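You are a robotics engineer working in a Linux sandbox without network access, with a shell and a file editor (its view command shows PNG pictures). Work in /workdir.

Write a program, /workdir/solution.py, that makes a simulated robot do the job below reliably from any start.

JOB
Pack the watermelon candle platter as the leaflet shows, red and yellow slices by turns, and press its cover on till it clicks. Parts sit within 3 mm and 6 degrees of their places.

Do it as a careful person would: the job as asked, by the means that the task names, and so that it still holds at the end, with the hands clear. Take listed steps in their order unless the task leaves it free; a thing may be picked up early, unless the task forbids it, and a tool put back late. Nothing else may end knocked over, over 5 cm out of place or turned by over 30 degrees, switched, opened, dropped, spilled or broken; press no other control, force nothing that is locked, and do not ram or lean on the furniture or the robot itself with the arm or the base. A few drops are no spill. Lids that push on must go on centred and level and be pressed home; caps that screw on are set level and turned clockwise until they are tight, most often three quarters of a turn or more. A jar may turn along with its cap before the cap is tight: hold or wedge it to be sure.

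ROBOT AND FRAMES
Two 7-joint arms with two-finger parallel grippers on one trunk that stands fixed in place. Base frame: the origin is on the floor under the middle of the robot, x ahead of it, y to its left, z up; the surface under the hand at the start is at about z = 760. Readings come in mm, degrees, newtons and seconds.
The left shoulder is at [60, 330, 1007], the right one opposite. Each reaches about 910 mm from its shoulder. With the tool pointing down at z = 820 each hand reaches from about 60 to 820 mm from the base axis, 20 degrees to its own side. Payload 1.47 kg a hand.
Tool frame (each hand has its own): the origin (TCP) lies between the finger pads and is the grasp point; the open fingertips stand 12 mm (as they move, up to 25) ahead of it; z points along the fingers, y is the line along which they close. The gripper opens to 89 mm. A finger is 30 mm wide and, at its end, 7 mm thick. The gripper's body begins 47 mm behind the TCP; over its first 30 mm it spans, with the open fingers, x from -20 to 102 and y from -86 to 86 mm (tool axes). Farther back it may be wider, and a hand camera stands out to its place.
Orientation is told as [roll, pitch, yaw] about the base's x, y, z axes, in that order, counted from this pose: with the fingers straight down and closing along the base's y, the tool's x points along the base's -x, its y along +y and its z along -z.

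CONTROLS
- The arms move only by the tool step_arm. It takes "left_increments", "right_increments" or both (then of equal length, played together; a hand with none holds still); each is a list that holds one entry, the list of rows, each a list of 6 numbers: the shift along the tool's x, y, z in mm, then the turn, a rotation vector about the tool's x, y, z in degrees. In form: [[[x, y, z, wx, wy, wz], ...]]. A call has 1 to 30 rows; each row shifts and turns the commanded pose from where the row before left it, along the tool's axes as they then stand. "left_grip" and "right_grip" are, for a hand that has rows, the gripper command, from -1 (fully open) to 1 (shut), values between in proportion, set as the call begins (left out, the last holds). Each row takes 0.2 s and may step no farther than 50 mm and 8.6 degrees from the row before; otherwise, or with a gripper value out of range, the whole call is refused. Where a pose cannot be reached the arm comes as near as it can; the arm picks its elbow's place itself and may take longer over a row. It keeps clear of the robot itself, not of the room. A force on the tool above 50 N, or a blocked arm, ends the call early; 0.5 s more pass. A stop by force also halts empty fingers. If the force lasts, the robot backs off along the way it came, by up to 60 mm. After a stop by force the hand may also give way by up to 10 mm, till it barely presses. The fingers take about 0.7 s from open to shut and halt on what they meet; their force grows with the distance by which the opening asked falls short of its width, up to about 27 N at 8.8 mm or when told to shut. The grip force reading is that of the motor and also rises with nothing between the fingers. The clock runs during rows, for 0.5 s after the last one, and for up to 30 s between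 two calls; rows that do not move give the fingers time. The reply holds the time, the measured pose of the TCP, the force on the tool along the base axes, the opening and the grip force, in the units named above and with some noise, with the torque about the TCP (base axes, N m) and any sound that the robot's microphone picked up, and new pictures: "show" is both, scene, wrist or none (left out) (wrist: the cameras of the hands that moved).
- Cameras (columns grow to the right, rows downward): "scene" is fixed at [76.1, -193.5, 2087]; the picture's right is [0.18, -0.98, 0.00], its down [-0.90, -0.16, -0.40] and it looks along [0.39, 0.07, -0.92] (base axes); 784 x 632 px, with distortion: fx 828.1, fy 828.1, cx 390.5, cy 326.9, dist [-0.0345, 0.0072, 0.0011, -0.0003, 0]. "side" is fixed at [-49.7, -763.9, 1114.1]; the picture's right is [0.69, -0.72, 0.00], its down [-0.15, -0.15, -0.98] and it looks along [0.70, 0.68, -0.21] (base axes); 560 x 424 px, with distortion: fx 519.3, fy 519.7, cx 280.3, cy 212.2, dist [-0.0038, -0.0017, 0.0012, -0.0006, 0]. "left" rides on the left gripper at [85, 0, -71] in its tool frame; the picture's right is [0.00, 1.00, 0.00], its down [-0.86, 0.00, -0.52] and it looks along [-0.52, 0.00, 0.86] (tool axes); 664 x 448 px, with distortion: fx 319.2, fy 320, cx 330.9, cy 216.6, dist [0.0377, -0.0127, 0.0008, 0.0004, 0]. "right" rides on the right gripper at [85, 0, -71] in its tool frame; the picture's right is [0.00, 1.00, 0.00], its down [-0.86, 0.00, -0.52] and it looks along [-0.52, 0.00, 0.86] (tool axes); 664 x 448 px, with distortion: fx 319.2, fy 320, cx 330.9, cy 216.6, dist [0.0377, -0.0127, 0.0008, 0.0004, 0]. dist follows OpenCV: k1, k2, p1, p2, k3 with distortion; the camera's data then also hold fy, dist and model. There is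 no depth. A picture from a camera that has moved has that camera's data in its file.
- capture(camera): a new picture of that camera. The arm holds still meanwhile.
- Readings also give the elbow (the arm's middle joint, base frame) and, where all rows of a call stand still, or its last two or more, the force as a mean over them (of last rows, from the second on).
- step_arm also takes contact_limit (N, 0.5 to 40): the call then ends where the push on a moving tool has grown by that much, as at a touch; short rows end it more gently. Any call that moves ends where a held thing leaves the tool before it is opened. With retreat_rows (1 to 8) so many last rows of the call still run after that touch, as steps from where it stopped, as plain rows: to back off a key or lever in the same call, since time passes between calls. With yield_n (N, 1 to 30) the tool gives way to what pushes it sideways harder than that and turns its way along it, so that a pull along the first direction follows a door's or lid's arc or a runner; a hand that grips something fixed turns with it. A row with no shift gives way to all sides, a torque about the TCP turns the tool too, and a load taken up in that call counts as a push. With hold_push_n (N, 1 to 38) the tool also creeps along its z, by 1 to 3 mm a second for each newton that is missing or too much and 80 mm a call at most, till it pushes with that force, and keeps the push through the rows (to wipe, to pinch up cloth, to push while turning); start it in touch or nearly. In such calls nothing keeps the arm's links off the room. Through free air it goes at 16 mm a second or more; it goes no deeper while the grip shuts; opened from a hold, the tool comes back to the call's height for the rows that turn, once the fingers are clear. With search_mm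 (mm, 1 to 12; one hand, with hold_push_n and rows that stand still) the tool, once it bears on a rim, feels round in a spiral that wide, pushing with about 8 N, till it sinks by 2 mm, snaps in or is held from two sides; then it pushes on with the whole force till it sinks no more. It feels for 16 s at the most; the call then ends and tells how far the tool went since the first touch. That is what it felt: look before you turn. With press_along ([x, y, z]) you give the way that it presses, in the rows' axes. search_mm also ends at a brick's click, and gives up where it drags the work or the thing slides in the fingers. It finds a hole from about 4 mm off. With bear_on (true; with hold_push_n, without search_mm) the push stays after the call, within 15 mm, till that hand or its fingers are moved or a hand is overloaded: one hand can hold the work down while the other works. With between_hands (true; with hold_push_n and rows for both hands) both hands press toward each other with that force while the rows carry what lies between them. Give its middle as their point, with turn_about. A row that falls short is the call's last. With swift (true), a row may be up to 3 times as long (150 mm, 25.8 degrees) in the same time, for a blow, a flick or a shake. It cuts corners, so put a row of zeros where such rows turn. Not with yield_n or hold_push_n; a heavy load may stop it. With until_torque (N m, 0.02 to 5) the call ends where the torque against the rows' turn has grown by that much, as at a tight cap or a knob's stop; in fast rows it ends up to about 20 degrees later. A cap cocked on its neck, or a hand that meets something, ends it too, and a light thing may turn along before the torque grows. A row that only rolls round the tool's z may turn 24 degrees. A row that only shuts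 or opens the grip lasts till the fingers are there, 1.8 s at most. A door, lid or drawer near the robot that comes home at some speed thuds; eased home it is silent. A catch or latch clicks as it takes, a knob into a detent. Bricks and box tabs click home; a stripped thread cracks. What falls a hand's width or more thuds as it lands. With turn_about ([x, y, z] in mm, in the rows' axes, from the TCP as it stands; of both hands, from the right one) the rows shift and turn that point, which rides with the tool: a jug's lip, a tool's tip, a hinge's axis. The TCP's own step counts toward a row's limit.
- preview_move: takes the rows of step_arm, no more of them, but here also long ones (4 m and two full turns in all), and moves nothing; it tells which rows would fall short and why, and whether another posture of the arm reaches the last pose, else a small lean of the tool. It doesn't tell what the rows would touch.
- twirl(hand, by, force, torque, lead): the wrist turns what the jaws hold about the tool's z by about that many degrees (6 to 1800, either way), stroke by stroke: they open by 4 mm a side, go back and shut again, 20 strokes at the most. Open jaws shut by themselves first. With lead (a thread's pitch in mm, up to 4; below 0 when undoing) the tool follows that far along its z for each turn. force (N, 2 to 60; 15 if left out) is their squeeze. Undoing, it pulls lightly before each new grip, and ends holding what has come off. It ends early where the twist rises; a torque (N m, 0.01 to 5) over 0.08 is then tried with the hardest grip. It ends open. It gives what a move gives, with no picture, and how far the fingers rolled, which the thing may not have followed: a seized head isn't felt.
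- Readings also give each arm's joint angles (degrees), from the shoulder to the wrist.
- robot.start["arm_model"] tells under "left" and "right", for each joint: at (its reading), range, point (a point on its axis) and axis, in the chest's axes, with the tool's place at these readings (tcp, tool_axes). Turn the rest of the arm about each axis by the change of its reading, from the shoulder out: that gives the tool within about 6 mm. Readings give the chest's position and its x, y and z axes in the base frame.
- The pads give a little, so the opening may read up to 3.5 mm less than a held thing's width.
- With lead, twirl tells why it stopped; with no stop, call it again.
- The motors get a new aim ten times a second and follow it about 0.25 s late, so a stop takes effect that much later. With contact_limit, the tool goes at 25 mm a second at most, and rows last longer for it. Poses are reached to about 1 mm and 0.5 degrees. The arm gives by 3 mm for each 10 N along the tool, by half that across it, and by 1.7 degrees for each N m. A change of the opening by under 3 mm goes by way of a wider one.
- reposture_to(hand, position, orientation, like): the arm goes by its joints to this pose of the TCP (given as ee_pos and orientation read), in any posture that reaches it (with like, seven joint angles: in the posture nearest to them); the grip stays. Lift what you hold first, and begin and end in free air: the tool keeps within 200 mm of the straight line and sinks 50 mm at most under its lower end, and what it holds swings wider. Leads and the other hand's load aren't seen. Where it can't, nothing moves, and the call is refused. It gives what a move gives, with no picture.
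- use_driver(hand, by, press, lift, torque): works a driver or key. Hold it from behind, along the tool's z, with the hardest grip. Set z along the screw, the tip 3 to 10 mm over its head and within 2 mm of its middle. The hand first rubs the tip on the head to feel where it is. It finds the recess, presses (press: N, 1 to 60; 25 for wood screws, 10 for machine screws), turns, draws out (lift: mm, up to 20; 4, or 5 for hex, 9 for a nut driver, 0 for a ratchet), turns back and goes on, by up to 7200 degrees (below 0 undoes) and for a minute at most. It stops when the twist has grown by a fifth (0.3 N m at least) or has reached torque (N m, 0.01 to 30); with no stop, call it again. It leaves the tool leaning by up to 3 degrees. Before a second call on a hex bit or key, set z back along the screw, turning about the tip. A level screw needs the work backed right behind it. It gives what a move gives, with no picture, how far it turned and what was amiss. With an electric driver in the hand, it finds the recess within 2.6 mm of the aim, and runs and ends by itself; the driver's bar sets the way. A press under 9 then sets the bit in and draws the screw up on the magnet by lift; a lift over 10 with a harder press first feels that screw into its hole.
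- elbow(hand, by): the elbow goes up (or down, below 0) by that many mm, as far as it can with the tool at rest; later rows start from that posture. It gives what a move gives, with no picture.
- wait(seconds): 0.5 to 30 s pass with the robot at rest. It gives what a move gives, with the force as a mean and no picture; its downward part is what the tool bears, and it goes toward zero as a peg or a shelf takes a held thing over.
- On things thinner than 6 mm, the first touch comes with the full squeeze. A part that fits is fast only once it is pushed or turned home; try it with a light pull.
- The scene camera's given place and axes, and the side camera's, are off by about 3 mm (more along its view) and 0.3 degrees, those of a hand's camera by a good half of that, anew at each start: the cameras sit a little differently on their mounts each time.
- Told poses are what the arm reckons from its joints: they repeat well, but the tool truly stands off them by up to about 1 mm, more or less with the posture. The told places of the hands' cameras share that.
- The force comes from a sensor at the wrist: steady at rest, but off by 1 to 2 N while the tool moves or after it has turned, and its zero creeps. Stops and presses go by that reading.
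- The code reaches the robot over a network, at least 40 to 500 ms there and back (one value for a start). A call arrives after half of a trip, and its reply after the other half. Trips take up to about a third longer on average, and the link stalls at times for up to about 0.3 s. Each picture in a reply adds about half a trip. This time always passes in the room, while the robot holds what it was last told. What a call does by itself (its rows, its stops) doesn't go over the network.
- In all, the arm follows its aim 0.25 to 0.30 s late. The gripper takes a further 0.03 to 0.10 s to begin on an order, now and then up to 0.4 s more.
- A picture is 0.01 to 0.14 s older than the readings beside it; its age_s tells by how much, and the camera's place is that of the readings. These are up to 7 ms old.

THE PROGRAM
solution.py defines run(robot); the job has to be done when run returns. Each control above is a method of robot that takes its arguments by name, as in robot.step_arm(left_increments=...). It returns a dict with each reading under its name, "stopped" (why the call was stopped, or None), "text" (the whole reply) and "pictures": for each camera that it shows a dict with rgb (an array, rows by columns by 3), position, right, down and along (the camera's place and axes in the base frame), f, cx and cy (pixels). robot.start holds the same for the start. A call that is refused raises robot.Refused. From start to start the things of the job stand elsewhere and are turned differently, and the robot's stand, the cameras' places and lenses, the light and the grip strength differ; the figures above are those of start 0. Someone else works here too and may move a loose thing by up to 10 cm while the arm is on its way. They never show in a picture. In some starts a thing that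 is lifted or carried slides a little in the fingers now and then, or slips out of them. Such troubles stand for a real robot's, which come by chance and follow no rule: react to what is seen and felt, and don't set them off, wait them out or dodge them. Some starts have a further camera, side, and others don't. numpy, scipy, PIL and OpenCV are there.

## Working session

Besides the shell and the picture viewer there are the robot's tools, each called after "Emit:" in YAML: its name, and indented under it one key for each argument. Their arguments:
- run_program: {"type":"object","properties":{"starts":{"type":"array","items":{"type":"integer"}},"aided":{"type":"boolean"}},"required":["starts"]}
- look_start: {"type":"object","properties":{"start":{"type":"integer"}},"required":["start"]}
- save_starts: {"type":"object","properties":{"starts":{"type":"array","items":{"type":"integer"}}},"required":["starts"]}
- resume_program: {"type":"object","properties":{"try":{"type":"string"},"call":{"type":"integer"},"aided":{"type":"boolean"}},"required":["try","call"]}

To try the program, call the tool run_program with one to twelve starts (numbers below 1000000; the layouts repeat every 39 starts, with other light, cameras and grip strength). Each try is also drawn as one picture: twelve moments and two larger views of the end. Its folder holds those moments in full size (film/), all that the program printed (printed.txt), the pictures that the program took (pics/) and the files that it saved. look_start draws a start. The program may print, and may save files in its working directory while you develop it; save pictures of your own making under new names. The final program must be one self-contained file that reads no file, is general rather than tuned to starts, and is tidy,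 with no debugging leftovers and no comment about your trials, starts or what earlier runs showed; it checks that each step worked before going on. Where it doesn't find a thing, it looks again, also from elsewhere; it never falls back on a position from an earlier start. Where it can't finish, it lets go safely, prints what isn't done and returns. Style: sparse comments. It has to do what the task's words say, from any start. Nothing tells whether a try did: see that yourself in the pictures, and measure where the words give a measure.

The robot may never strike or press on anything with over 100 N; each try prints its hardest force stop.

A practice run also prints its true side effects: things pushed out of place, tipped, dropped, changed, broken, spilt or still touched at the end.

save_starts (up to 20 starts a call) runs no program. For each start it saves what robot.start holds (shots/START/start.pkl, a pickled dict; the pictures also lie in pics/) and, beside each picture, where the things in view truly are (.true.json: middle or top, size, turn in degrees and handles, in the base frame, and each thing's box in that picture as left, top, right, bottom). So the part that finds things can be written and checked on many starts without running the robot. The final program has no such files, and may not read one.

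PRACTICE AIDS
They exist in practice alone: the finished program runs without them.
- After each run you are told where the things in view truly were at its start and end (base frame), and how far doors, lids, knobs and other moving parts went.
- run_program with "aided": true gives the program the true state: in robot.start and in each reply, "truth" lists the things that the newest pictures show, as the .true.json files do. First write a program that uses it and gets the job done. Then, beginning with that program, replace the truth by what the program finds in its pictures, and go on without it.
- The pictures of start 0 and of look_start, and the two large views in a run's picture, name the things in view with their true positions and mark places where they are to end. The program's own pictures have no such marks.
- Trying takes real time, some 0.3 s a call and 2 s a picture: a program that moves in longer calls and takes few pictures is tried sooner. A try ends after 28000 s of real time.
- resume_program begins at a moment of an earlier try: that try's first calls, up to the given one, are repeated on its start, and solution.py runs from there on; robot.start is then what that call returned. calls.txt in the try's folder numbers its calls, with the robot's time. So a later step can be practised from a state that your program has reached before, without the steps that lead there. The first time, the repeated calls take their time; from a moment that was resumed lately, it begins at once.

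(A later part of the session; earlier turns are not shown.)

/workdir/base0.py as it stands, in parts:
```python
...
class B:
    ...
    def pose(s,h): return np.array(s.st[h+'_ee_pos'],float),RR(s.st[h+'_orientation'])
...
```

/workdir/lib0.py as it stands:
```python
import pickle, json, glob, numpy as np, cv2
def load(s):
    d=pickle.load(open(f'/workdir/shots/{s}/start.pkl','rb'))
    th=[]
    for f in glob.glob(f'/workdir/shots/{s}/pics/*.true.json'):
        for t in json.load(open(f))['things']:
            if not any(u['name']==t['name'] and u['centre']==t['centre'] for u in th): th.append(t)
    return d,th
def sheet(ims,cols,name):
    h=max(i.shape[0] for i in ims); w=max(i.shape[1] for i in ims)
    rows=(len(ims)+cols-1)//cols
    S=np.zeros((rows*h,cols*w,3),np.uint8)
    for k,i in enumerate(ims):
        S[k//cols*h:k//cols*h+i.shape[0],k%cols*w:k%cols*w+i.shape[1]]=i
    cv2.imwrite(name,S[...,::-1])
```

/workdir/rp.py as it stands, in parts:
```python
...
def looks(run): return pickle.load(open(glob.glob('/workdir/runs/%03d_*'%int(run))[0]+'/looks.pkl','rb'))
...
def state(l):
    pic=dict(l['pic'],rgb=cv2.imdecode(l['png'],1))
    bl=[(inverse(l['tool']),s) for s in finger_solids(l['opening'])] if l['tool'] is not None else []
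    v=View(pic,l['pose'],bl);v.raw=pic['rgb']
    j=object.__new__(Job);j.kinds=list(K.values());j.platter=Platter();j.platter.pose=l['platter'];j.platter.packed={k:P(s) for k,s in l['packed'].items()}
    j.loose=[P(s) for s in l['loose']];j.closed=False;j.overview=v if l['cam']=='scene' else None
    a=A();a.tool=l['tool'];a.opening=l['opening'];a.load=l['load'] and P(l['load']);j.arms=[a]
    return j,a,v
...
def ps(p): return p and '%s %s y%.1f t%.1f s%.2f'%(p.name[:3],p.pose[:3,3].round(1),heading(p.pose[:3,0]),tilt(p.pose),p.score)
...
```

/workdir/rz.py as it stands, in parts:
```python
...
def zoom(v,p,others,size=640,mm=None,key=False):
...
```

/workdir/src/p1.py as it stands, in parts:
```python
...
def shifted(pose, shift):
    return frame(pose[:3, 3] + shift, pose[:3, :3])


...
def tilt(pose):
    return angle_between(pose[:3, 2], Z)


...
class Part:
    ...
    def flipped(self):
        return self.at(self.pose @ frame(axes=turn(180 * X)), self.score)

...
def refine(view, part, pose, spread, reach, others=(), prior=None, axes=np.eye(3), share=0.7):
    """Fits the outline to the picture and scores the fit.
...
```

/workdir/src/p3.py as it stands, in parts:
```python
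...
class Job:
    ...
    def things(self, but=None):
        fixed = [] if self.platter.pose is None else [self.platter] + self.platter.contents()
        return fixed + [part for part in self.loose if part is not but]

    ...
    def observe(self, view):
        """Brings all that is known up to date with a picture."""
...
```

Emit:
run_program:
  starts: [1,2,16,4]
  aided: true

```text
start 1: the program ran to its end; ended at 272 s after 147 calls; force stops 0; side effects: none; picture: runs/009_start1/film.png
truly, at the start (base frame, mm): round gift platter middle [462.0, -99.0, 772.0], turned 99.0 degrees; round white candle middle [284.0, -304.0, 787.0], turned 127.0 degrees; red slice candle middle [294.0, 183.0, 781.0], turned -72.0 degrees; yellow slice candle middle [364.0, 45.0, 780.0], turned -166.0 degrees; red slice candle middle [579.0, 98.0, 784.0], turned 39.0 degrees; yellow slice candle middle [445.0, 217.0, 785.0], turned 96.0 degrees; red slice candle middle [445.0, 123.0, 785.0], turned -78.0 degrees; yellow slice candle middle [535.0, 262.0, 785.0], turned -60.0 degrees; clear platter cover middle [510.0, -314.0, 813.0], turned 110.0 degrees; slice candle board middle [445.0, 170.0, 764.0], turned -90.0 degrees; platter cover board middle [445.0, -340.0, 764.0], turned -90.0 degrees
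truly, at the end (base frame, mm): round gift platter middle [462.0, -99.0, 772.0], turned 99.0 degrees; round white candle middle [463.0, -99.0, 801.0], turned 167.0 degrees; red slice candle middle [419.0, -81.0, 790.0], turned 159.0 degrees; yellow slice candle middle [454.0, -53.0, 790.0], turned 99.0 degrees; red slice candle middle [498.0, -70.0, 790.0], turned 37.0 degrees; yellow slice candle middle [506.0, -115.0, 790.0], turned -21.0 degrees; red slice candle middle [470.0, -145.0, 790.0], turned -81.0 degrees; yellow slice candle middle [426.0, -128.0, 790.0], turned -141.0 degrees; clear platter cover middle [462.0, -99.0, 819.0], turned 150.0 degrees; kitchen scale tare button middle [314.0, 675.0, 779.0], slid to -0.0 (shut 0.0, open 2.0); sponge middle [375.0, -730.0, 776.0]; kitchen scale middle [400.0, 730.0, 769.0], turned -90.0 degrees; platter cover board middle [445.0, -340.0, 764.0], turned -90.0 degrees; spoon rest middle [625.0, -520.0, 774.0], turned -6.0 degrees; wax pellet tub middle [595.0, 740.0, 815.0], turned -70.0 degrees; craft stick middle [620.0, 385.0, 761.0], turned -92.0 degrees
truly, parts that move: kitchen scale tare button slides from 0 (shut) to 2 (open) mm: -0 at the start, -0 to -0 on the way, -0 at the end
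The platter is packed and its cover has clicked on.

start 2: the program ran to its end; ended at 249 s after 142 calls; force stops 0; side effects: none; picture: runs/009_start2/film.png
truly, at the start (base frame, mm): round gift platter middle [538.0, -35.0, 772.0], turned -86.0 degrees; round white candle middle [324.0, -205.0, 787.0], turned -34.0 degrees; red slice candle middle [375.0, 260.0, 785.0], turned -56.0 degrees; yellow slice candle middle [391.0, -47.0, 776.0], turned -34.0 degrees; red slice candle middle [583.0, 114.0, 785.0], turned -37.0 degrees; yellow slice candle middle [493.0, 278.0, 785.0], turned 89.0 degrees; red slice candle middle [474.0, 157.0, 785.0], turned 51.0 degrees; yellow slice candle middle [584.0, 259.0, 785.0], turned -113.0 degrees; clear platter cover middle [553.0, -266.0, 813.0], turned 130.0 degrees; slice candle board middle [487.0, 231.0, 764.0], turned -97.0 degrees; platter cover board middle [495.0, -290.0, 764.0], turned -90.0 degrees; craft stick middle [670.0, 435.0, 761.0], turned -92.0 degrees; craft stick middle [683.0, 424.0, 761.0], turned -92.0 degrees; platter leaflet middle [852.0, -189.0, 893.0], turned -90.0 degrees
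truly, at the end (base frame, mm): round gift platter middle [538.0, -35.0, 772.0], turned -86.0 degrees; round white candle middle [538.0, -34.0, 801.0], turned -29.0 degrees; red slice candle middle [496.0, -14.0, 790.0], turned 154.0 degrees; yellow slice candle middle [580.0, -55.0, 790.0], turned -26.0 degrees; red slice candle middle [542.0, -82.0, 790.0], turned -86.0 degrees; yellow slice candle middle [534.0, 11.0, 790.0], turned 93.0 degrees; red slice candle middle [577.0, -10.0, 790.0], turned 34.0 degrees; yellow slice candle middle [499.0, -61.0, 790.0], turned -146.0 degrees; clear platter cover middle [538.0, -35.0, 819.0], turned 164.0 degrees; sponge middle [425.0, -680.0, 776.0]; kitchen scale tare button middle [364.0, 725.0, 779.0], slid to -0.0 (shut 0.0, open 2.0); kitchen scale middle [450.0, 780.0, 769.0], turned -90.0 degrees; platter cover board middle [495.0, -290.0, 764.0], turned -90.0 degrees; candle snuffer middle [457.0, -820.0, 775.0], turned 174.0 degrees; slice candle board middle [487.0, 231.0, 764.0], turned -97.0 degrees
truly, parts that move: kitchen scale tare button slides from 0 (shut) to 2 (open) mm: -0 at the start, -0 to -0 on the way, -0 at the end
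The platter is packed and its cover has clicked on.

start 16: the program ran to its end; ended at 484 s after 262 calls; force stops 0; side effects: none; picture: runs/009_start16/film.png
truly, at the start (base frame, mm): round gift platter middle [557.0, 12.0, 772.0], turned -87.0 degrees; round white candle middle [323.0, -231.0, 778.0], turned -99.0 degrees; red slice candle middle [395.0, 313.0, 785.0], turned 46.0 degrees; yellow slice candle middle [398.0, 192.0, 785.0], turned 92.0 degrees; red slice candle middle [587.0, 182.0, 785.0], turned -110.0 degrees; yellow slice candle middle [506.0, 331.0, 785.0], turned 62.0 degrees; red slice candle middle [504.0, 201.0, 785.0], turned -90.0 degrees; yellow slice candle middle [622.0, 296.0, 785.0], turned 117.0 degrees; clear platter cover middle [562.0, -201.0, 813.0], turned -6.0 degrees; platter cover board middle [503.0, -214.0, 764.0], turned -97.0 degrees; slice candle board middle [514.0, 247.0, 764.0], turned -102.0 degrees; platter leaflet middle [810.0, -150.0, 893.0], turned -90.0 degrees
truly, at the end (base frame, mm): round gift platter middle [557.0, 12.0, 772.0], turned -87.0 degrees; round white candle middle [557.0, 12.0, 801.0], turned 76.0 degrees; red slice candle middle [596.0, 37.0, 790.0], turned 33.0 degrees; yellow slice candle middle [517.0, -13.0, 790.0], turned -148.0 degrees; red slice candle middle [560.0, -35.0, 790.0], turned -87.0 degrees; yellow slice candle middle [555.0, 58.0, 790.0], turned 92.0 degrees; red slice candle middle [515.0, 32.0, 790.0], turned 152.0 degrees; yellow slice candle middle [598.0, -10.0, 790.0], turned -29.0 degrees; clear platter cover middle [557.0, 12.0, 819.0], turned -4.0 degrees; sponge middle [425.0, -630.0, 776.0]; kitchen scale tare button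 middle [364.0, 775.0, 779.0], slid to -0.0 (shut 0.0, open 2.0); kitchen scale middle [450.0, 830.0, 769.0], turned -90.0 degrees; slice candle board middle [514.0, 247.0, 764.0], turned -102.0 degrees; platter cover board middle [503.0, -214.0, 764.0], turned -97.0 degrees; craft stick middle [670.0, 485.0, 761.0], turned -92.0 degrees
truly, parts that move: kitchen scale tare button slides from 0 (shut) to 2 (open) mm: -0 at the start, -0 to -0 on the way, -0 at the end
Setback: it found no way there; nothing moved
Setback: it found no way there; nothing moved
Setback: it found no way there; nothing moved
Setback: the left arm did not get where it was sent
The platter is packed and its cover has clicked on.

start 4: the program ran to its end; ended at 1101 s after 771 calls; force stops 0; side effects: none; picture: runs/009_start4/film.png
truly, at the start (base frame, mm): round gift platter middle [691.0, -82.0, 772.0], turned -85.0 degrees; round white candle middle [530.0, -324.0, 796.0], turned 173.0 degrees; red slice candle middle [540.0, 268.0, 783.0], turned 2.0 degrees; yellow slice candle middle [562.0, 160.0, 785.0], turned -36.0 degrees; red slice candle middle [770.0, 105.0, 785.0], turned 11.0 degrees; yellow slice candle middle [621.0, 301.0, 780.0], turned -166.0 degrees; red slice candle middle [667.0, 152.0, 785.0], turned 108.0 degrees; yellow slice candle middle [756.0, 270.0, 785.0], turned -156.0 degrees; clear platter cover middle [658.0, -309.0, 813.0], turned -86.0 degrees; slice candle board middle [684.0, 178.0, 764.0], turned -82.0 degrees; platter cover board middle [618.0, -311.0, 764.0], turned -86.0 degrees
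truly, at the end (base frame, mm): round gift platter middle [691.0, -82.0, 772.0], turned -85.0 degrees; round white candle middle [530.0, -324.0, 796.0], turned 173.0 degrees; red slice candle middle [695.0, -129.0, 790.0], turned -85.0 degrees; yellow slice candle middle [562.0, 160.0, 785.0], turned -36.0 degrees; red slice candle middle [729.0, -56.0, 790.0], turned 35.0 degrees; yellow slice candle middle [621.0, 301.0, 780.0], turned -166.0 degrees; red slice candle middle [649.0, -63.0, 790.0], turned 155.0 degrees; yellow slice candle middle [756.0, 270.0, 785.0], turned -156.0 degrees; clear platter cover middle [658.0, -309.0, 813.0], turned -86.0 degrees; kitchen scale tare button middle [514.0, 675.0, 779.0], slid to -0.0 (shut 0.0, open 2.0); sponge middle [575.0, -730.0, 776.0]; kitchen scale middle [600.0, 730.0, 769.0], turned -90.0 degrees
truly, parts that move: kitchen scale tare button slides from 0 (shut) to 2 (open) mm: -0 at the start, -0 to -0 on the way, -0 at the end
Setback: the red slice slipped out of the fingers
Setback: no hand can get at the red slice
Setback: the red slice is nowhere to be seen
Setback: the red slice is nowhere to be seen
Setback: the red slice is nowhere to be seen
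Setback: the red slice is nowhere to be seen
Setback: the red slice is nowhere to be seen
Setback: the red slice is nowhere to be seen
Setback: the red slice is nowhere to be seen
Setback: the red slice is nowhere to be seen
Setback: the red slice is nowhere to be seen
Setback: the red slice is nowhere to be seen
Setback: the red slice is nowhere to be seen
Setback: the red slice is nowhere to be seen
Setback: the red slice is nowhere to be seen
Setback: the red slice is nowhere to be seen
Setback: the red slice is nowhere to be seen
Not done: 1 x red slice, 3 x yellow slice, 1 x white candle, 1 x cover
```

```bash
cd /workdir && cat > lg <<'EOF'
#!/bin/bash
# lg RUN_START FROM TO [width] [exclude]: log lines between call numbers
r=${1%_*}; s=${1#*_}
f=/workdir/runs/$(printf %03d $r)_start$s/log.txt
awk -v a=$2 -v b=$3 '/^  #/{n=substr($1,2)+0} n>=a&&n<=b' $f | grep -vE "${5:-^   (loose|truth)}" | cut -c1-${4:-200}
EOF
sed -i "s#def looks(run): .*#def looks(run): r,s=str(run).split('_');return pickle.load(open('/workdir/runs/%03d_start%s/looks.pkl'%(int(r),s),'rb'))#" rp.py
tail -qn1 runs/009*/log.txt; grep -nE "PLAN|SETBACK|REFUSED|preview|SURVEY|SET_DOWN" runs/009_start16/log.txt | cut -c1-260; echo;  grep -nE "PLAN|SETBACK|REFUSED|preview|SURVEY|SET_DOWN" runs/009_start4/log.txt | cut -c1-200 | head -20
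```

```text
END calls 147 looks 43 cpu 16 real 365
END calls 262 looks 65 cpu 28 real 683
END calls 142 looks 41 cpu 15 real 336
END calls 771 looks 234 cpu 56 real 1262
2:SURVEY
8:PLAN red [394.2 311.7 789.2] y46.2 t1.8 s0.74 left lean 0 open 58.0 slot 1 cost 1.1
43:PLAN red [585.5 186.1 781.4] y-108.8 t1.3 s1.00 left lean 0 open 58.0 slot 5 cost 1.2
82:PLAN red [503.6 201.1 784. ] y-89.7 t0.5 s1.00 left lean 0 open 58.0 slot 3 cost 1.0
121:PLAN yel [504.5 332.4 783.6] y62.9 t0.6 s1.00 left lean 0 open 58.0 slot 2 cost 1.0
160:PLAN yel [621.7 298.  783.9] y118.2 t0.5 s0.96 left lean 0 open 58.0 slot 0 cost 1.2
227:PLAN yel [400.3 191.4 785.5] y92.2 t1.1 s0.97 right lean 0 open 58.0 slot 4 cost 1.2
267:PLAN whi [ 322.3 -230.5  781.8] y-12.0 t92.4 s0.97 left lean 65 open 50.0 slot None cost 21.6
289:SET_DOWN
290:  #122 preview ['left hand would fall short: row 8, 9, 10, 11, 12, 13, 14, 15, 16, 17, 18, 19 (row 8: the arm would meet the other arm; short by 1.0 mm and 8.0 degrees']
292:  #124 preview ['left hand would fall short: row 8, 9, 10, 11, 12, 13, 14, 15, 16, 17, 18, 19 (row 8: the arm would meet the other arm; short by 2.0 mm and 9.0 degrees']
294:  #126 reposture_to REFUSED it found no way there; nothing moved
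296:SET_DOWN
297:  #127 preview ['left hand would fall short: row 11, 12, 13, 14, 15, 16, 17, 18, 19 (row 11: the arm would meet the other arm; short by 8.0 mm and 12.0 degrees; no cle']
299:  #129 preview ['left hand would fall short: row 11, 12, 13, 14, 15, 16, 17, 18, 19 (row 11: the arm would meet the other arm; short by 8.0 mm and 12.0 degrees; no cle']
301:  #131 reposture_to REFUSED it found no way there; nothing moved
314:SURVEY
320:PLAN whi [ 323.3 -230.6  782.2] y-14.9 t92.5 s0.97 left lean 65 open 50.0 slot None cost 21.6
341:SET_DOWN
342:  #150 preview ['left hand would fall short: row 8, 9, 10, 11, 12, 13, 14, 15, 16, 17, 18, 19 (row 8: the arm would meet the other arm; short by 1.0 mm and 5.0 degrees']
344:  #152 preview ['left hand would fall short: row 8, 9, 10, 11, 12, 13, 14, 15, 16, 17, 18, 19 (row 8: the arm would meet the other arm; short by 1.0 mm and 6.0 degrees']
346:  #154 reposture_to REFUSED it found no way there; nothing moved
348:SET_DOWN
349:  #155 preview ['left hand would fall short: row 11, 12, 13, 14, 15, 16, 17, 18, 19 (row 11: the arm would meet the other arm; short by 2.0 mm and 3.0 degrees; no clea']
351:  #157 preview ['left hand would fall short: row 11, 12, 13, 14, 15, 16, 17, 18, 19 (row 11: the arm would meet the other arm; short by 2.0 mm and 3.0 degrees; no clea']
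353:  #159 reposture_to REFUSED it found no way there; nothing moved
366:SURVEY
372:PLAN whi [ 321.6 -229.1  787. ] y0.5 t93.7 s0.99 left lean 65 open 50.0 slot None cost 21.6
393:SET_DOWN
394:  #178 preview ['left hand would fall short: row 8, 9, 10, 11, 12, 13, 14, 15, 16, 17, 18, 19 (row 8: the arm would meet the other arm; short by 1.0 mm and 6.0 degrees']
396:  #180 preview ['left hand would fall short: row 8, 9, 10, 11, 12, 13, 14, 15, 16, 17, 18, 19 (row 8: the arm would meet the other arm; short by 1.0 mm and 8.0 degrees']
398:  #182 reposture_to REFUSED it found no way there; nothing moved
400:SET_DOWN
401:  #183 preview ['left hand would fall short: row 11, 12, 13, 14, 15, 16, 17, 18, 19 (row 11: the arm would meet the other arm; short by 4.0 mm and 6.0 degrees; no clea']
403:  #185 preview ['left hand would fall short: row 11, 12, 13, 14, 15, 16, 17, 18, 19 (row 11: the arm would meet the other arm; short by 4.0 mm and 6.0 degrees; no clea']
405:  #187 reposture_to REFUSED it found no way there; nothing moved
418:SURVEY
424:PLAN whi [ 323.9 -228.6  786.2] y0.9 t93.2 s0.99 left lean 65 open 50.0 slot None cost 21.6
445:SET_DOWN
446:  #206 preview ['left hand would fall short: row 14, 15, 16, 17, 18, 19 (row 14: the arm would meet the other arm; short by 2.0 mm and 6.0 degrees; no clear posture re']
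448:  #208 preview ['left hand would fall short: row 14, 15, 16, 17, 18, 19 (row 14: the arm would meet the other arm; short by 2.0 mm and 6.0 degrees; no clear posture re']
452:SETBACK the left arm did not get where it was sent
454:SET_DOWN
455:  #212 preview ['left hand would fall short: row 2, 3, 4, 5, 6 (row 2: the arm would meet the other arm; short by 18.0 mm and 0.0 degrees; no clear posture reaches the']
457:  #214 preview ['left hand would fall short: row 2, 3, 4, 5, 6 (row 2: the arm would meet the other arm; short by 18.0 mm and 0.0 degrees; no clear posture reaches the']
461:SETBACK the left arm did not get where it was sent
473:SURVEY
479:PLAN whi [ 402.7 -216.   788.8] y-0.0 t0.3 s1.00 right lean 0 open 50.0 slot white candle cost 1.0
518:PLAN cov [ 562.  -200.   856.5] y0.0 t1.9 s0.84 right lean 0 open 41.7 slot cover cost 1.1

2:SURVEY
8:PLAN red [548.9 268.2 777.1] y0.3 t18.9 s0.79 left lean 30 open 58.0 slot 5 cost 3.5
43:PLAN red [673.5 149.1 787.8] y108.0 t1.7 s0.79 left lean 0 open 58.0 slot 3 cost 2.3
82:PLAN red [776.  101.8 786.2] y10.2 t2.4 s0.79 left lean 30 open 58.0 slot 1 cost 3.9
99:SETBACK the red slice slipped out of the fingers
104:SURVEY
110:PLAN red [754.9   4.7 784.5] y15.0 t26.2 s0.69 left lean 30 open 58.0 slot 1 cost 4.6
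116:PLAN red [750.3   7.3 784.4] y25.3 t22.3 s0.91 left lean 42 open 58.0 slot 1 cost 5.6
122:PLAN red [752.2   7.9 785.3] y26.9 t17.5 s0.93 left lean 30 open 58.0 slot 1 cost 4.0
128:PLAN red [750.3   7.4 786.9] y25.2 t23.3 s0.90 left lean 30 open 58.0 slot 1 cost 5.0
167:PLAN red [729.2 -55.1 793.2] y34.7 t3.8 s0.98 left lean 30 open 58.0 slot 1 cost 3.5
180:SETBACK no hand can get at the red slice
182:SURVEY
225:SURVEY
268:SETBACK the red slice is nowhere to be seen
270:SURVEY
313:SURVEY
356:SETBACK the red slice is nowhere to be seen
358:SURVEY
401:SURVEY
```

View /workdir/runs/009_start16/film.png

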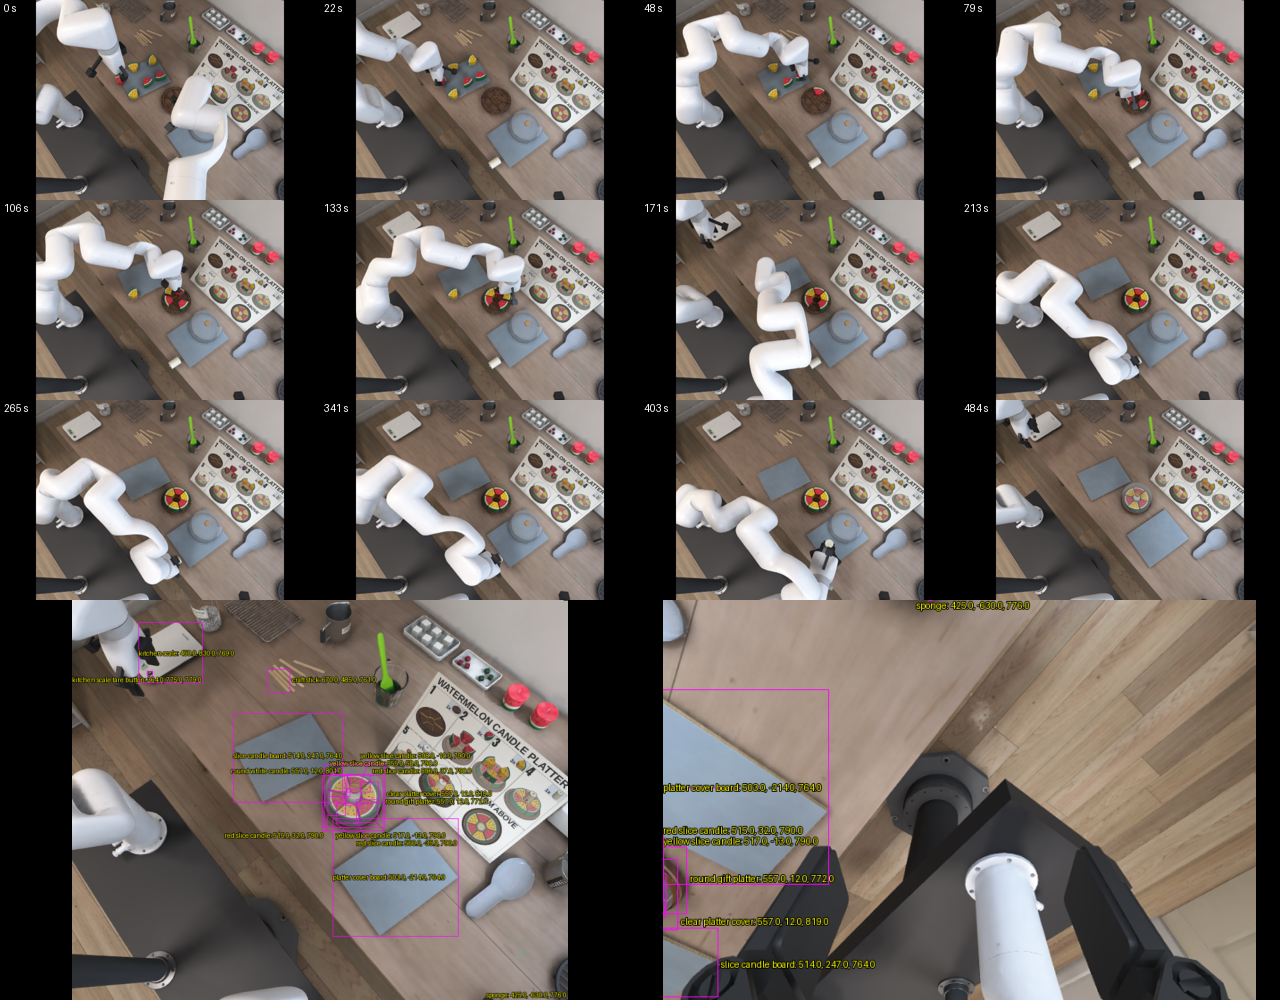

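```bash
cd /workdir && ./lg 9_4 34 82 330 '^XX' | cut -c1-420
```

```text
  #34 step l n11 [650.1, -61.8, 813.5] [-0.3, 0.0, -114.9] F [-0.1, 0.4, 0.7] w 44.1 q [-30.  75. 109.] t 61.8 
RELEASE
  #35 step l n1 [649.1, -61.3, 812.8] [-0.3, 0.0, -114.9] F [0.2, 0.3, -0.1] w 51.9 q [-30.  75. 109.] t 62.8 
  #36 step l n4 [649.5, -61.2, 842.3] [-0.3, 0.0, -114.9] F [0.0, 0.2, -0.2] w 51.9 q [-29.  78. 108.] t 64.2 
  #37 step l n4 [647.9, -60.8, 879.3] [-0.3, 0.0, -114.9] F [-0.2, -0.1, 0.0] w 88.8 q [-28.  84. 107.] t 65.6 
LOOK 10 (#37) 0.1s pla [691.3 -82.  760.3] y-25.0 t0.0 s0.82
   loose red [776.  101.8 786.2] y10.2 t2.4 s0.79 | yel [559.9 159.2 784.1] y-36.5 t1.0 s0.87 | yel [621.  301.5 779.2] y-165.1 t10.6 s0.89 | yel [766.4 270.8 775.1] y-157.1 t0.8 s0.89 | whi [ 535.6 -323.3  793. ] y0.0 t2.7 s0.89 | cov [ 664.4 -308.   847.7] y-0.0 t2.1 s1.00
   packed 5 [-0.1  0.3  0.   0.  -0.  -0.4] s0.84 | 3 [-0.5 -0.1  0.   0.   0.  -0.2] s0.93
   truth round gi [691.0, -82.0, 772.0] y-85.0 t0 | round wh [530.0, -324.0, 796.0] y173.0 t0 | red slic [695.0, -129.0, 790.0] y-85.0 t0 | yellow s [562.0, 160.0, 785.0] y-36.0 t0 | red slic [770.0, 105.0, 785.0] y11.0 t0 | yellow s [621.0, 301.0, 780.0] y-166.0 t11 | red slic [649.0, -63.0, 790.0] y155.0 t0 | yellow s [756.0, 
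PLAN red [776.  101.8 786.2] y10.2 t2.4 s0.79 left lean 30 open 58.0 slot 1 cost 3.9
  #39 step l n26 [766.7, 139.0, 861.2] [-2.6, 29.5, 98.7] F [0.5, 0.1, -0.2] w 88.8 q [-40.  60. -57.] t 71.7 
LOOK 11 (#39) 0.1s pla [691.3 -82.  760.3] y-25.0 t0.0 s0.82
   loose red [770.2 105.2 786.7] y11.0 t1.1 s1.00 | yel [559.9 159.2 784.1] y-36.5 t1.0 s0.87 | yel [621.  301.5 779.2] y-165.1 t10.6 s0.89 | yel [766.4 270.8 775.1] y-157.1 t0.8 s0.89 | whi [ 535.6 -323.3  793. ] y0.0 t2.7 s0.89 | cov [ 664.4 -308.   847.7] y-0.0 t2.1 s1.00
   packed 5 [-0.1  0.3  0.   0.  -0.  -0.4] s0.84 | 3 [-0.5 -0.1  0.   0.   0.  -0.2] s0.93
   truth round gi [691.0, -82.0, 772.0] y-85.0 t0 | round wh [530.0, -324.0, 796.0] y173.0 t0 | red slic [695.0, -129.0, 790.0] y-85.0 t0 | yellow s [562.0, 160.0, 785.0] y-36.0 t0 | red slic [770.0, 105.0, 785.0] y11.0 t0 | yellow s [621.0, 301.0, 780.0] y-166.0 t11 | red slic [649.0, -63.0, 790.0] y155.0 t0 | yellow s [756.0, 
  #40 step l n6 [765.3, 128.2, 835.5] [-1.4, 30.3, 100.2] F [0.1, 0.2, -0.5] w 57.9 q [-40.  57. -56.] t 73.7 
LOOK 12 (#40) 0.0s pla [691.3 -82.  760.3] y-25.0 t0.0 s0.82
   loose red [770.7 105.8 785.8] y11.2 t2.3 s1.00 | yel [559.9 159.2 784.1] y-36.5 t1.0 s0.87 | yel [621.  301.5 779.2] y-165.1 t10.6 s0.89 | yel [766.4 270.8 775.1] y-157.1 t0.8 s0.89 | whi [ 535.6 -323.3  793. ] y0.0 t2.7 s0.89 | cov [ 664.4 -308.   847.7] y-0.0 t2.1 s1.00
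   packed 5 [-0.1  0.3  0.   0.  -0.  -0.4] s0.84 | 3 [-0.5 -0.1  0.   0.   0.  -0.2] s0.93
   truth round gi [691.0, -82.0, 772.0] y-85.0 t0 | round wh [530.0, -324.0, 796.0] y173.0 t0 | red slic [695.0, -129.0, 790.0] y-85.0 t0 | yellow s [562.0, 160.0, 785.0] y-36.0 t0 | red slic [770.0, 105.0, 785.0] y11.0 t0 | yellow s [621.0, 301.0, 780.0] y-166.0 t11 | red slic [649.0, -63.0, 790.0] y155.0 t0 | yellow s [756.0, 
  #41 step l n6 [767.7, 117.6, 813.7] [-2.3, 29.7, 99.8] F [0.2, -0.4, 0.2] w 57.9 q [-41.  55. -56.] t 75.6 
  #42 step l n2 [767.7, 115.6, 810.1] [-2.6, 29.4, 100.0] F [0.2, 0.2, 0.3] w 57.9 q [-41.  54. -56.] t 76.6 
  #43 step l n1 [768.3, 114.8, 810.7] [-2.5, 29.5, 100.0] F [0.1, 0.0, 1.5] w 44.4 q [-41.  54. -56.] t 77.8 
  #44 step l n4 [768.0, 114.1, 831.9] [-2.5, 29.5, 100.0] F [-0.3, 0.3, -0.2] w 44.4 q [-40.  56. -55.] t 79.3 
INSERT
  #46 step l n12 [724.2, -46.9, 865.2] [0.1, 30.0, 125.0] F [-0.3, 0.2, -0.1] w 33.9 q [-48.  41.  -8.] t 82.3 ['stopped in row 12 (left hand): the held thing left the tool; the commanded pose is now the measured one']
SETBACK the red slice slipped out of the fingers
FREE_HANDS
  #47 step l n1 [724.2, -46.8, 865.2] [0.1, 30.0, 125.0] F [-0.2, 0.4, 0.3] w 39.9 q [-48.  41.  -8.] t 83.3 
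  #48 step l n4 [722.4, -43.0, 895.0] [0.1, 30.1, 125.0] F [0.4, 0.2, -0.1] w 39.9 q [-46.  43.  -9.] t 84.7 
  #49 step l n4 [714.7, -33.3, 927.5] [0.1, 30.0, 125.0] F [0.4, 0.4, 0.0] w 88.5 q [-44.  45.  -9.] t 86.2 
SURVEY
  #51 step l n18 [308.0, 519.2, 1027.1] [0.2, -0.1, -151.6] F [-0.2, 0.1, -0.1] w 88.5 q [-36.  92.  29.] t 90.6 
LOOK 13 (#52) 0.7s pla [696.  -83.2 759.9] y-25.5 t0.0 s0.72
   loose yel [571.  162.1 774.2] y-36.1 t0.9 s0.98 | yel [632.2 304.7 765.2] y-166.6 t10.5 s0.96 | yel [767.9 273.4 770. ] y-156.8 t0.3 s0.90 | whi [ 537.6 -325.1  783.6] y0.2 t6.4 s0.97 | cov [ 664.9 -308.1  845. ] y-0.0 t2.4 s1.00 | red [754.9   4.7 784.5] y15.0 t26.2 s0.69
   packed 5 [-0.1  0.3  0.   0.  -0.  -0.4] s0.84 | 3 [-0.5 -0.1  0.   0.   0.  -0.2] s0.93
   truth round gi [691.0, -82.0, 772.0] y-85.0 t0 | round wh [530.0, -324.0, 796.0] y173.0 t0 | red slic [695.0, -129.0, 790.0] y-85.0 t0 | yellow s [562.0, 160.0, 785.0] y-36.0 t0 | red slic [750.0, 6.0, 783.0] y26.0 t21 | yellow s [621.0, 301.0, 780.0] y-166.0 t11 | red slic [649.0, -63.0, 790.0] y155.0 t0 | yellow s [756.0, 2
PLAN red [754.9   4.7 784.5] y15.0 t26.2 s0.69 left lean 30 open 58.0 slot 1 cost 4.6
  #54 step l n24 [752.6, 72.9, 837.2] [23.3, 49.8, 123.4] F [0.2, -0.1, 0.2] w 88.5 q [-34.  54. -52.] t 97.0 
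LOOK 14 (#54) 0.2s pla [691.5 -81.  760.4] y-25.0 t0.0 s0.72
   loose yel [571.  162.1 774.2] y-36.1 t0.9 s0.98 | yel [632.2 304.7 765.2] y-166.6 t10.5 s0.96 | yel [767.9 273.4 770. ] y-156.8 t0.3 s0.90 | whi [ 537.6 -325.1  783.6] y0.2 t6.4 s0.97 | cov [ 664.9 -308.1  845. ] y-0.0 t2.4 s1.00 | red [750.3   7.3 784.4] y25.3 t22.3 s0.91
   packed 5 [-0.1  0.3  0.   0.  -0.  -0.4] s0.84 | 3 [-0.5  0.1  0.   0.  -0.   0.2] s0.87
   truth round gi [691.0, -82.0, 772.0] y-85.0 t0 | round wh [530.0, -324.0, 796.0] y173.0 t0 | red slic [695.0, -129.0, 790.0] y-85.0 t0 | yellow s [562.0, 160.0, 785.0] y-36.0 t0 | red slic [750.0, 6.0, 783.0] y26.0 t21 | yellow s [621.0, 301.0, 780.0] y-166.0 t11 | red slic [649.0, -63.0, 790.0] y155.0 t0 | yellow s [756.0, 2
PLAN red [750.3   7.3 784.4] y25.3 t22.3 s0.91 left lean 42 open 58.0 slot 1 cost 5.6
  #56 step l n9 [750.3, 66.2, 845.1] [30.0, 41.2, 136.2] F [0.1, 0.7, 0.1] w 88.5 q [-34.  52. -37.] t 99.9 
LOOK 15 (#56) 0.2s pla [691.5 -81.  760.8] y-24.9 t0.1 s0.77
   loose yel [571.  162.1 774.2] y-36.1 t0.9 s0.98 | yel [632.2 304.7 765.2] y-166.6 t10.5 s0.96 | yel [767.9 273.4 770. ] y-156.8 t0.3 s0.90 | whi [ 525.8 -329.9  793.5] y-1.3 t13.0 s0.92 | cov [ 664.9 -308.1  845. ] y-0.0 t2.4 s1.00 | red [752.2   7.9 785.3] y26.9 t17.5 s0.93
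   packed 5 [-0.1  0.3  0.   0.  -0.  -0.4] s0.84 | 3 [-0.6  0.1  0.   0.  -0.  -0.1] s0.97
   truth round gi [691.0, -82.0, 772.0] y-85.0 t0 | round wh [530.0, -324.0, 796.0] y173.0 t0 | red slic [695.0, -129.0, 790.0] y-85.0 t0 | yellow s [562.0, 160.0, 785.0] y-36.0 t0 | red slic [750.0, 6.0, 783.0] y26.0 t21 | yellow s [621.0, 301.0, 780.0] y-166.0 t11 | red slic [649.0, -63.0, 790.0] y155.0 t0 | yellow s [756.0, 2
PLAN red [752.2   7.9 785.3] y26.9 t17.5 s0.93 left lean 30 open 58.0 slot 1 cost 4.0
  #58 step l n8 [745.3, 62.4, 851.3] [19.0, 37.2, 129.0] F [-0.1, 0.4, 0.1] w 88.5 q [-39.  51. -32.] t 102.5 
LOOK 16 (#58) 0.2s pla [691.6 -81.2 760.7] y-24.9 t0.1 s0.81
   loose yel [571.  162.1 774.2] y-36.1 t0.9 s0.98 | yel [632.2 304.7 765.2] y-166.6 t10.5 s0.96 | yel [767.9 273.4 770. ] y-156.8 t0.3 s0.90 | whi [ 525.8 -329.9  793.5] y-1.3 t13.0 s0.92 | cov [ 664.9 -308.1  845. ] y-0.0 t2.4 s1.00 | red [750.3   7.4 786.9] y25.2 t23.3 s0.90
   packed 5 [ 0.4 -0.3  0.  -0.  -0.  -0.7] s0.68 | 3 [-0.5 -0.  -0.   0.  -0.  -0.1] s0.91
   truth round gi [691.0, -82.0, 772.0] y-85.0 t0 | round wh [530.0, -324.0, 796.0] y173.0 t0 | red slic [695.0, -129.0, 790.0] y-85.0 t0 | yellow s [562.0, 160.0, 785.0] y-36.0 t0 | red slic [750.0, 6.0, 783.0] y26.0 t21 | yellow s [621.0, 301.0, 780.0] y-166.0 t11 | red slic [649.0, -63.0, 790.0] y155.0 t0 | yellow s [756.0, 2
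PLAN red [750.3   7.4 786.9] y25.2 t23.3 s0.90 left lean 30 open 58.0 slot 1 cost 5.0
  #60 step l n8 [754.0, 62.8, 852.3] [27.3, 33.4, 131.1] F [0.1, 0.4, -0.1] w 88.5 q [-31.  66. -38.] t 105.2 
LOOK 17 (#60) 0.2s pla [691.5 -81.  760.7] y-24.9 t0.1 s0.82
   loose yel [571.  162.1 774.2] y-36.1 t0.9 s0.98 | yel [632.2 304.7 765.2] y-166.6 t10.5 s0.96 | yel [767.9 273.4 770. ] y-156.8 t0.3 s0.90 | whi [ 525.8 -329.9  793.5] y-1.3 t13.0 s0.92 | cov [ 664.9 -308.1  845. ] y-0.0 t2.4 s1.00 | red [750.9   7.8 784.5] y25.4 t18.5 s0.94
   packed 5 [ 0.4 -0.3  0.  -0.  -0.  -0.7] s0.73 | 3 [-0.5  0.1  0.   0.  -0.  -0.1] s0.97
   truth round gi [691.0, -82.0, 772.0] y-85.0 t0 | round wh [530.0, -324.0, 796.0] y173.0 t0 | red slic [695.0, -129.0, 790.0] y-85.0 t0 | yellow s [562.0, 160.0, 785.0] y-36.0 t0 | red slic [750.0, 6.0, 783.0] y26.0 t21 | yellow s [621.0, 301.0, 780.0] y-166.0 t11 | red slic [649.0, -63.0, 790.0] y155.0 t0 | yellow s [756.0, 2
  #61 step l n7 [753.5, 38.0, 829.5] [21.1, 30.7, 126.6] F [0.1, 0.3, 0.4] w 57.6 q [-34.  64. -37.] t 107.4 
LOOK 18 (#61) 0.1s pla [692.1 -81.2 760.3] y-24.9 t0.1 s0.84
   loose yel [571.  162.1 774.2] y-36.1 t0.9 s0.98 | yel [632.2 304.7 765.2] y-166.6 t10.5 s0.96 | yel [767.9 273.4 770. ] y-156.8 t0.3 s0.90 | whi [ 525.8 -329.9  793.5] y-1.3 t13.0 s0.92 | cov [ 664.9 -308.1  845. ] y-0.0 t2.4 s1.00 | red [750.9   7.1 783.4] y26.0 t19.6 s0.97
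   packed 5 [ 0.5  0.   0.  -0.  -0.   0.4] s0.62 | 3 [-0.4  0.3 -0.   0.   0.   0.2] s0.95
   truth round gi [691.0, -82.0, 772.0] y-85.0 t0 | round wh [530.0, -324.0, 796.0] y173.0 t0 | red slic [695.0, -129.0, 790.0] y-85.0 t0 | yellow s [562.0, 160.0, 785.0] y-36.0 t0 | red slic [750.0, 6.0, 783.0] y26.0 t21 | yellow s [621.0, 301.0, 780.0] y-166.0 t11 | red slic [649.0, -63.0, 790.0] y155.0 t0 | yellow s [756.0, 2
  #62 step l n7 [752.7, 23.0, 808.3] [22.6, 30.9, 127.8] F [0.3, 0.4, -0.1] w 57.6 q [-34.  63. -38.] t 109.6 
  #63 step l n2 [753.6, 20.6, 805.7] [22.6, 30.9, 127.8] F [0.0, 0.0, 0.0] w 57.6 q [-34.  64. -38.] t 110.6 
  #64 step l n1 [753.3, 20.1, 806.1] [22.7, 30.7, 128.2] F [-0.2, -0.8, -0.1] w 44.1 q [-34.  64. -37.] t 111.8 
  #65 step l n4 [752.9, 20.0, 828.0] [22.6, 30.7, 128.1] F [-0.3, 0.3, -1.0] w 44.1 q [-33.  65. -36.] t 113.2 
INSERT
  #67 step l n9 [725.3, -46.4, 864.9] [0.3, 29.7, 125.3] F [0.2, 0.2, -0.2] w 44.1 q [-52.  43.  -7.] t 115.8 
LOAD red slice shift [ 0.4  0.2 -0.2] turn [-0.9  0.2 -0.2] s0.95
LOOK 19 (#67) 0.1s pla [691.2 -82.  760.4] y-25.1 t0.1 s0.88
   loose yel [571.  162.1 774.2] y-36.1 t0.9 s0.98 | yel [632.2 304.7 765.2] y-166.6 t10.5 s0.96 | yel [767.9 273.4 770. ] y-156.8 t0.3 s0.90 | whi [ 525.8 -329.9  793.5] y-1.3 t13.0 s0.92 | cov [ 664.9 -308.1  845. ] y-0.0 t2.4 s1.00
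   packed 5 [ 0.3  0.3  0.  -0.  -0.   0. ] s0.89 | 3 [-0.4  0.3 -0.   0.   0.   0.2] s0.95
   truth round gi [691.0, -82.0, 772.0] y-85.0 t0 | round wh [530.0, -324.0, 796.0] y173.0 t0 | red slic [695.0, -129.0, 790.0] y-85.0 t0 | yellow s [562.0, 160.0, 785.0] y-36.0 t0 | red slic [730.0, -55.0, 840.0] y34.0 t2 | yellow s [621.0, 301.0, 780.0] y-166.0 t11 | red slic [649.0, -63.0, 790.0] y155.0 t0 | yellow s [756.0, 
  #68 step l n2 [723.8, -48.1, 855.2] [-1.2, 29.8, 124.6] F [0.1, -0.1, -0.8] w 44.1 q [-53.  41.  -6.] t 116.9 
  #69 step l n6 [724.0, -47.5, 829.5] [-1.2, 29.8, 124.7] F [0.3, 0.5, -0.4] w 44.1 q [-54.  39.  -5.] t 118.8 
  #70 step l n3 [723.9, -47.4, 829.3] [-1.2, 29.7, 124.7] F [0.0, 0.3, 0.1] w 44.1 q [-54.  39.  -5.] t 120.0 
LOAD red slice shift [-0.   0.1  0. ] turn [-0.4  0.1 -0.4] s0.92
LOOK 20 (#70) 0.1s pla [691.4 -82.  760.6] y-25.1 t0.0 s0.82
   loose yel [571.  162.1 774.2] y-36.1 t0.9 s0.98 | yel [632.2 304.7 765.2] y-166.6 t10.5 s0.96 | yel [767.9 273.4 770. ] y-156.8 t0.3 s0.90 | whi [ 525.8 -329.9  793.5] y-1.3 t13.0 s0.92 | cov [ 664.9 -308.1  845. ] y-0.0 t2.4 s1.00
   packed 5 [ 0.3  0.5  0.  -0.   0.   0.1] s0.82 | 3 [-0.4  0.3 -0.   0.   0.   0.2] s0.95
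   truth round gi [691.0, -82.0, 772.0] y-85.0 t0 | round wh [530.0, -324.0, 796.0] y173.0 t0 | red slic [695.0, -129.0, 790.0] y-85.0 t0 | yellow s [562.0, 160.0, 785.0] y-36.0 t0 | red slic [729.0, -55.0, 804.0] y34.0 t0 | yellow s [621.0, 301.0, 780.0] y-166.0 t11 | red slic [649.0, -63.0, 790.0] y155.0 t0 | yellow s [756.0, 
  #71 step l n11 [724.0, -47.7, 815.0] [-1.2, 29.7, 124.7] F [0.0, -0.2, 1.0] w 44.1 q [-56.  38.  -5.] t 123.0 
RELEASE
  #72 step l n1 [724.1, -47.8, 814.1] [-1.2, 29.7, 124.7] F [0.0, -0.7, -0.4] w 51.9 q [-56.  38.  -5.] t 124.0 
  #73 step l n4 [721.3, -44.3, 843.1] [-1.2, 29.7, 124.7] F [-0.2, -0.4, -0.9] w 51.9 q [-54.  40.  -5.] t 125.6 
  #74 step l n4 [713.5, -34.7, 877.2] [-1.2, 29.7, 124.6] F [-0.2, -0.3, -0.4] w 88.8 q [-52.  41.  -5.] t 127.0 
LOOK 21 (#74) 0.1s pla [690.9 -82.1 760.5] y-25.5 t0.0 s0.87
   loose yel [571.  162.1 774.2] y-36.1 t0.9 s0.98 | yel [632.2 304.7 765.2] y-166.6 t10.5 s0.96 | yel [767.9 273.4 770. ] y-156.8 t0.3 s0.90 | whi [ 525.8 -329.9  793.5] y-1.3 t13.0 s0.92 | cov [ 664.9 -308.1  845. ] y-0.0 t2.4 s1.00 | red [729.2 -55.1 793.2] y34.7 t3.8 s0.98
   packed 5 [ 0.2  0.7  0.  -0.  -0.   0.2] s0.81 | 3 [-0.4  0.3 -0.   0.   0.   0.2] s0.95
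   truth round gi [691.0, -82.0, 772.0] y-85.0 t0 | round wh [530.0, -324.0, 796.0] y173.0 t0 | red slic [695.0, -129.0, 790.0] y-85.0 t0 | yellow s [562.0, 160.0, 785.0] y-36.0 t0 | red slic [729.0, -56.0, 790.0] y35.0 t0 | yellow s [621.0, 301.0, 780.0] y-166.0 t11 | red slic [649.0, -63.0, 790.0] y155.0 t0 | yellow s [756.0, 
PLAN red [729.2 -55.1 793.2] y34.7 t3.8 s0.98 left lean 30 open 58.0 slot 1 cost 3.5
  #76 step l n5 [708.3, -26.8, 871.5] [-1.2, 26.5, 124.2] F [-0.1, -0.2, -0.5] w 88.8 q [-53.  46.  -5.] t 129.0 
LOOK 22 (#76) 0.2s pla [691.1 -82.1 760.5] y-25.3 t0.0 s0.86
   loose yel [571.  162.1 774.2] y-36.1 t0.9 s0.98 | yel [632.2 304.7 765.2] y-166.6 t10.5 s0.96 | yel [767.9 273.4 770. ] y-156.8 t0.3 s0.90 | whi [ 525.8 -329.9  793.5] y-1.3 t13.0 s0.92 | cov [ 664.9 -308.1  845. ] y-0.0 t2.4 s1.00 | red [730.2 -54.5 792.6] y34.6 t5.4 s1.00
   packed 5 [ 0.2  0.6  0.  -0.  -0.   0.2] s0.86 | 3 [-0.4  0.3 -0.   0.   0.   0.2] s0.95
   truth round gi [691.0, -82.0, 772.0] y-85.0 t0 | round wh [530.0, -324.0, 796.0] y173.0 t0 | red slic [695.0, -129.0, 790.0] y-85.0 t0 | yellow s [562.0, 160.0, 785.0] y-36.0 t0 | red slic [729.0, -56.0, 790.0] y35.0 t0 | yellow s [621.0, 301.0, 780.0] y-166.0 t11 | red slic [649.0, -63.0, 790.0] y155.0 t0 | yellow s [756.0, 
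  #77 step l n7 [714.2, -38.7, 841.5] [-5.0, 27.1, 122.5] F [0.0, -0.3, -0.3] w 57.9 q [-57.  41.  -3.] t 131.2 
LOOK 23 (#77) 0.2s pla [691.1 -81.8 760.4] y-25.1 t0.0 s0.88
   loose yel [571.  162.1 774.2] y-36.1 t0.9 s0.98 | yel [632.2 304.7 765.2] y-166.6 t10.5 s0.96 | yel [767.9 273.4 770. ] y-156.8 t0.3 s0.90 | whi [ 525.8 -329.9  793.5] y-1.3 t13.0 s0.92 | cov [ 664.9 -308.1  845. ] y-0.0 t2.4 s1.00 | red [728.5 -56.8 796.7] y34.9 t172.8 s0.82
   packed 5 [ 0.2  0.6  0.  -0.   0.   0.2] s0.82 | 3 [-0.4  0.3 -0.   0.   0.   0.2] s0.95
   truth round gi [691.0, -82.0, 772.0] y-85.0 t0 | round wh [530.0, -324.0, 796.0] y173.0 t0 | red slic [695.0, -129.0, 790.0] y-85.0 t0 | yellow s [562.0, 160.0, 785.0] y-36.0 t0 | red slic [729.0, -56.0, 790.0] y35.0 t0 | yellow s [621.0, 301.0, 780.0] y-166.0 t11 | red slic [649.0, -63.0, 790.0] y155.0 t0 | yellow s [756.0, 
  #78 step l n4 [711.4, -36.5, 871.0] [-5.0, 27.1, 122.5] F [0.0, -0.3, -0.6] w 57.9 q [-55.  43.  -3.] t 132.9 
  #79 step l n4 [703.7, -27.6, 904.8] [-5.0, 27.1, 122.4] F [-0.3, -0.2, -0.4] w 88.8 q [-52.  45.  -4.] t 134.3 
SETBACK no hand can get at the red slice
FREE_HANDS
SURVEY
  #81 step l n18 [309.3, 519.8, 1025.6] [0.0, 0.2, -146.8] F [0.0, -0.6, -0.9] w 88.8 q [-38.  93.  36.] t 138.8 
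LOOK 24 (#82) 0.8s pla [696.1 -83.2 759.9] y-26.1 t0.0 s0.67
   loose yel [571.6 163.9 769.6] y-36.0 t1.1 s0.97 | yel [633.2 307.3 760.1] y-166.8 t10.1 s0.95 | yel [769.5 275.7 765.3] y-157.1 t0.7 s0.89 | whi [ 537.6 -325.   782.9] y0.2 t5.9 s0.99 | cov [ 665.7 -308.1  841.4] y-0.0 t2.7 s1.00
   packed 5 [ 0.2  0.6  0.  -0.   0.   0.2] s0.82 | 3 [-0.4  0.3 -0.   0.   0.   0.2] s0.95
   truth round gi [691.0, -82.0, 772.0] y-85.0 t0 | round wh [530.0, -324.0, 796.0] y173.0 t0 | red slic [695.0, -129.0, 790.0] y-85.0 t0 | yellow s [562.0, 160.0, 785.0] y-36.0 t0 | red slic [729.0, -56.0, 790.0] y35.0 t0 | yellow s [621.0, 301.0, 780.0] y-166.0 t11 | red slic [649.0, -63.0, 790.0] y155.0 t0 | yellow s [756.0, 
```

```bash
cd /workdir && export OMP_NUM_THREADS=1 OPENBLAS_NUM_THREADS=1 && cat > t9.py <<'EOF'
from rz import *
ims=[]
for i in (21,22,23):
    j,a,v=state(looks('9_4')[i]);j.observe(v)
    p=[q for q in j.loose if q.name[0]=='r'][0];o=j.things(but=p)
    seat=j.platter.pose@p.seat(1)
    if tilt(p.pose)>90:p=p.flipped()
    level=refine(v,p,shifted(seat,(p.pose-seat)[:3,3]*[.5,.5,0]),[2,2,.1,.05,.05,30],2.5,o)
    print(ps(p),ps(level))
    ims+=[zoom(v,p,o,560,80),zoom(v,level,o,560,80)]
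sheet(ims[::2]+ims[1::2],3,'v/a.png')
EOF
python3 t9.py
```

```text
red [729.2 -55.1 793.2] y34.7 t3.8 s0.98 red [729.3 -55.1 790.5] y34.9 t0.0 s0.84
red [730.2 -54.5 792.6] y34.6 t5.4 s1.00 red [729.5 -55.  790.5] y34.8 t0.0 s0.87
red [728.5 -56.8 796.7] y34.9 t7.2 s0.82 red [729.6 -55.  790.4] y34.8 t0.0 s0.95
```

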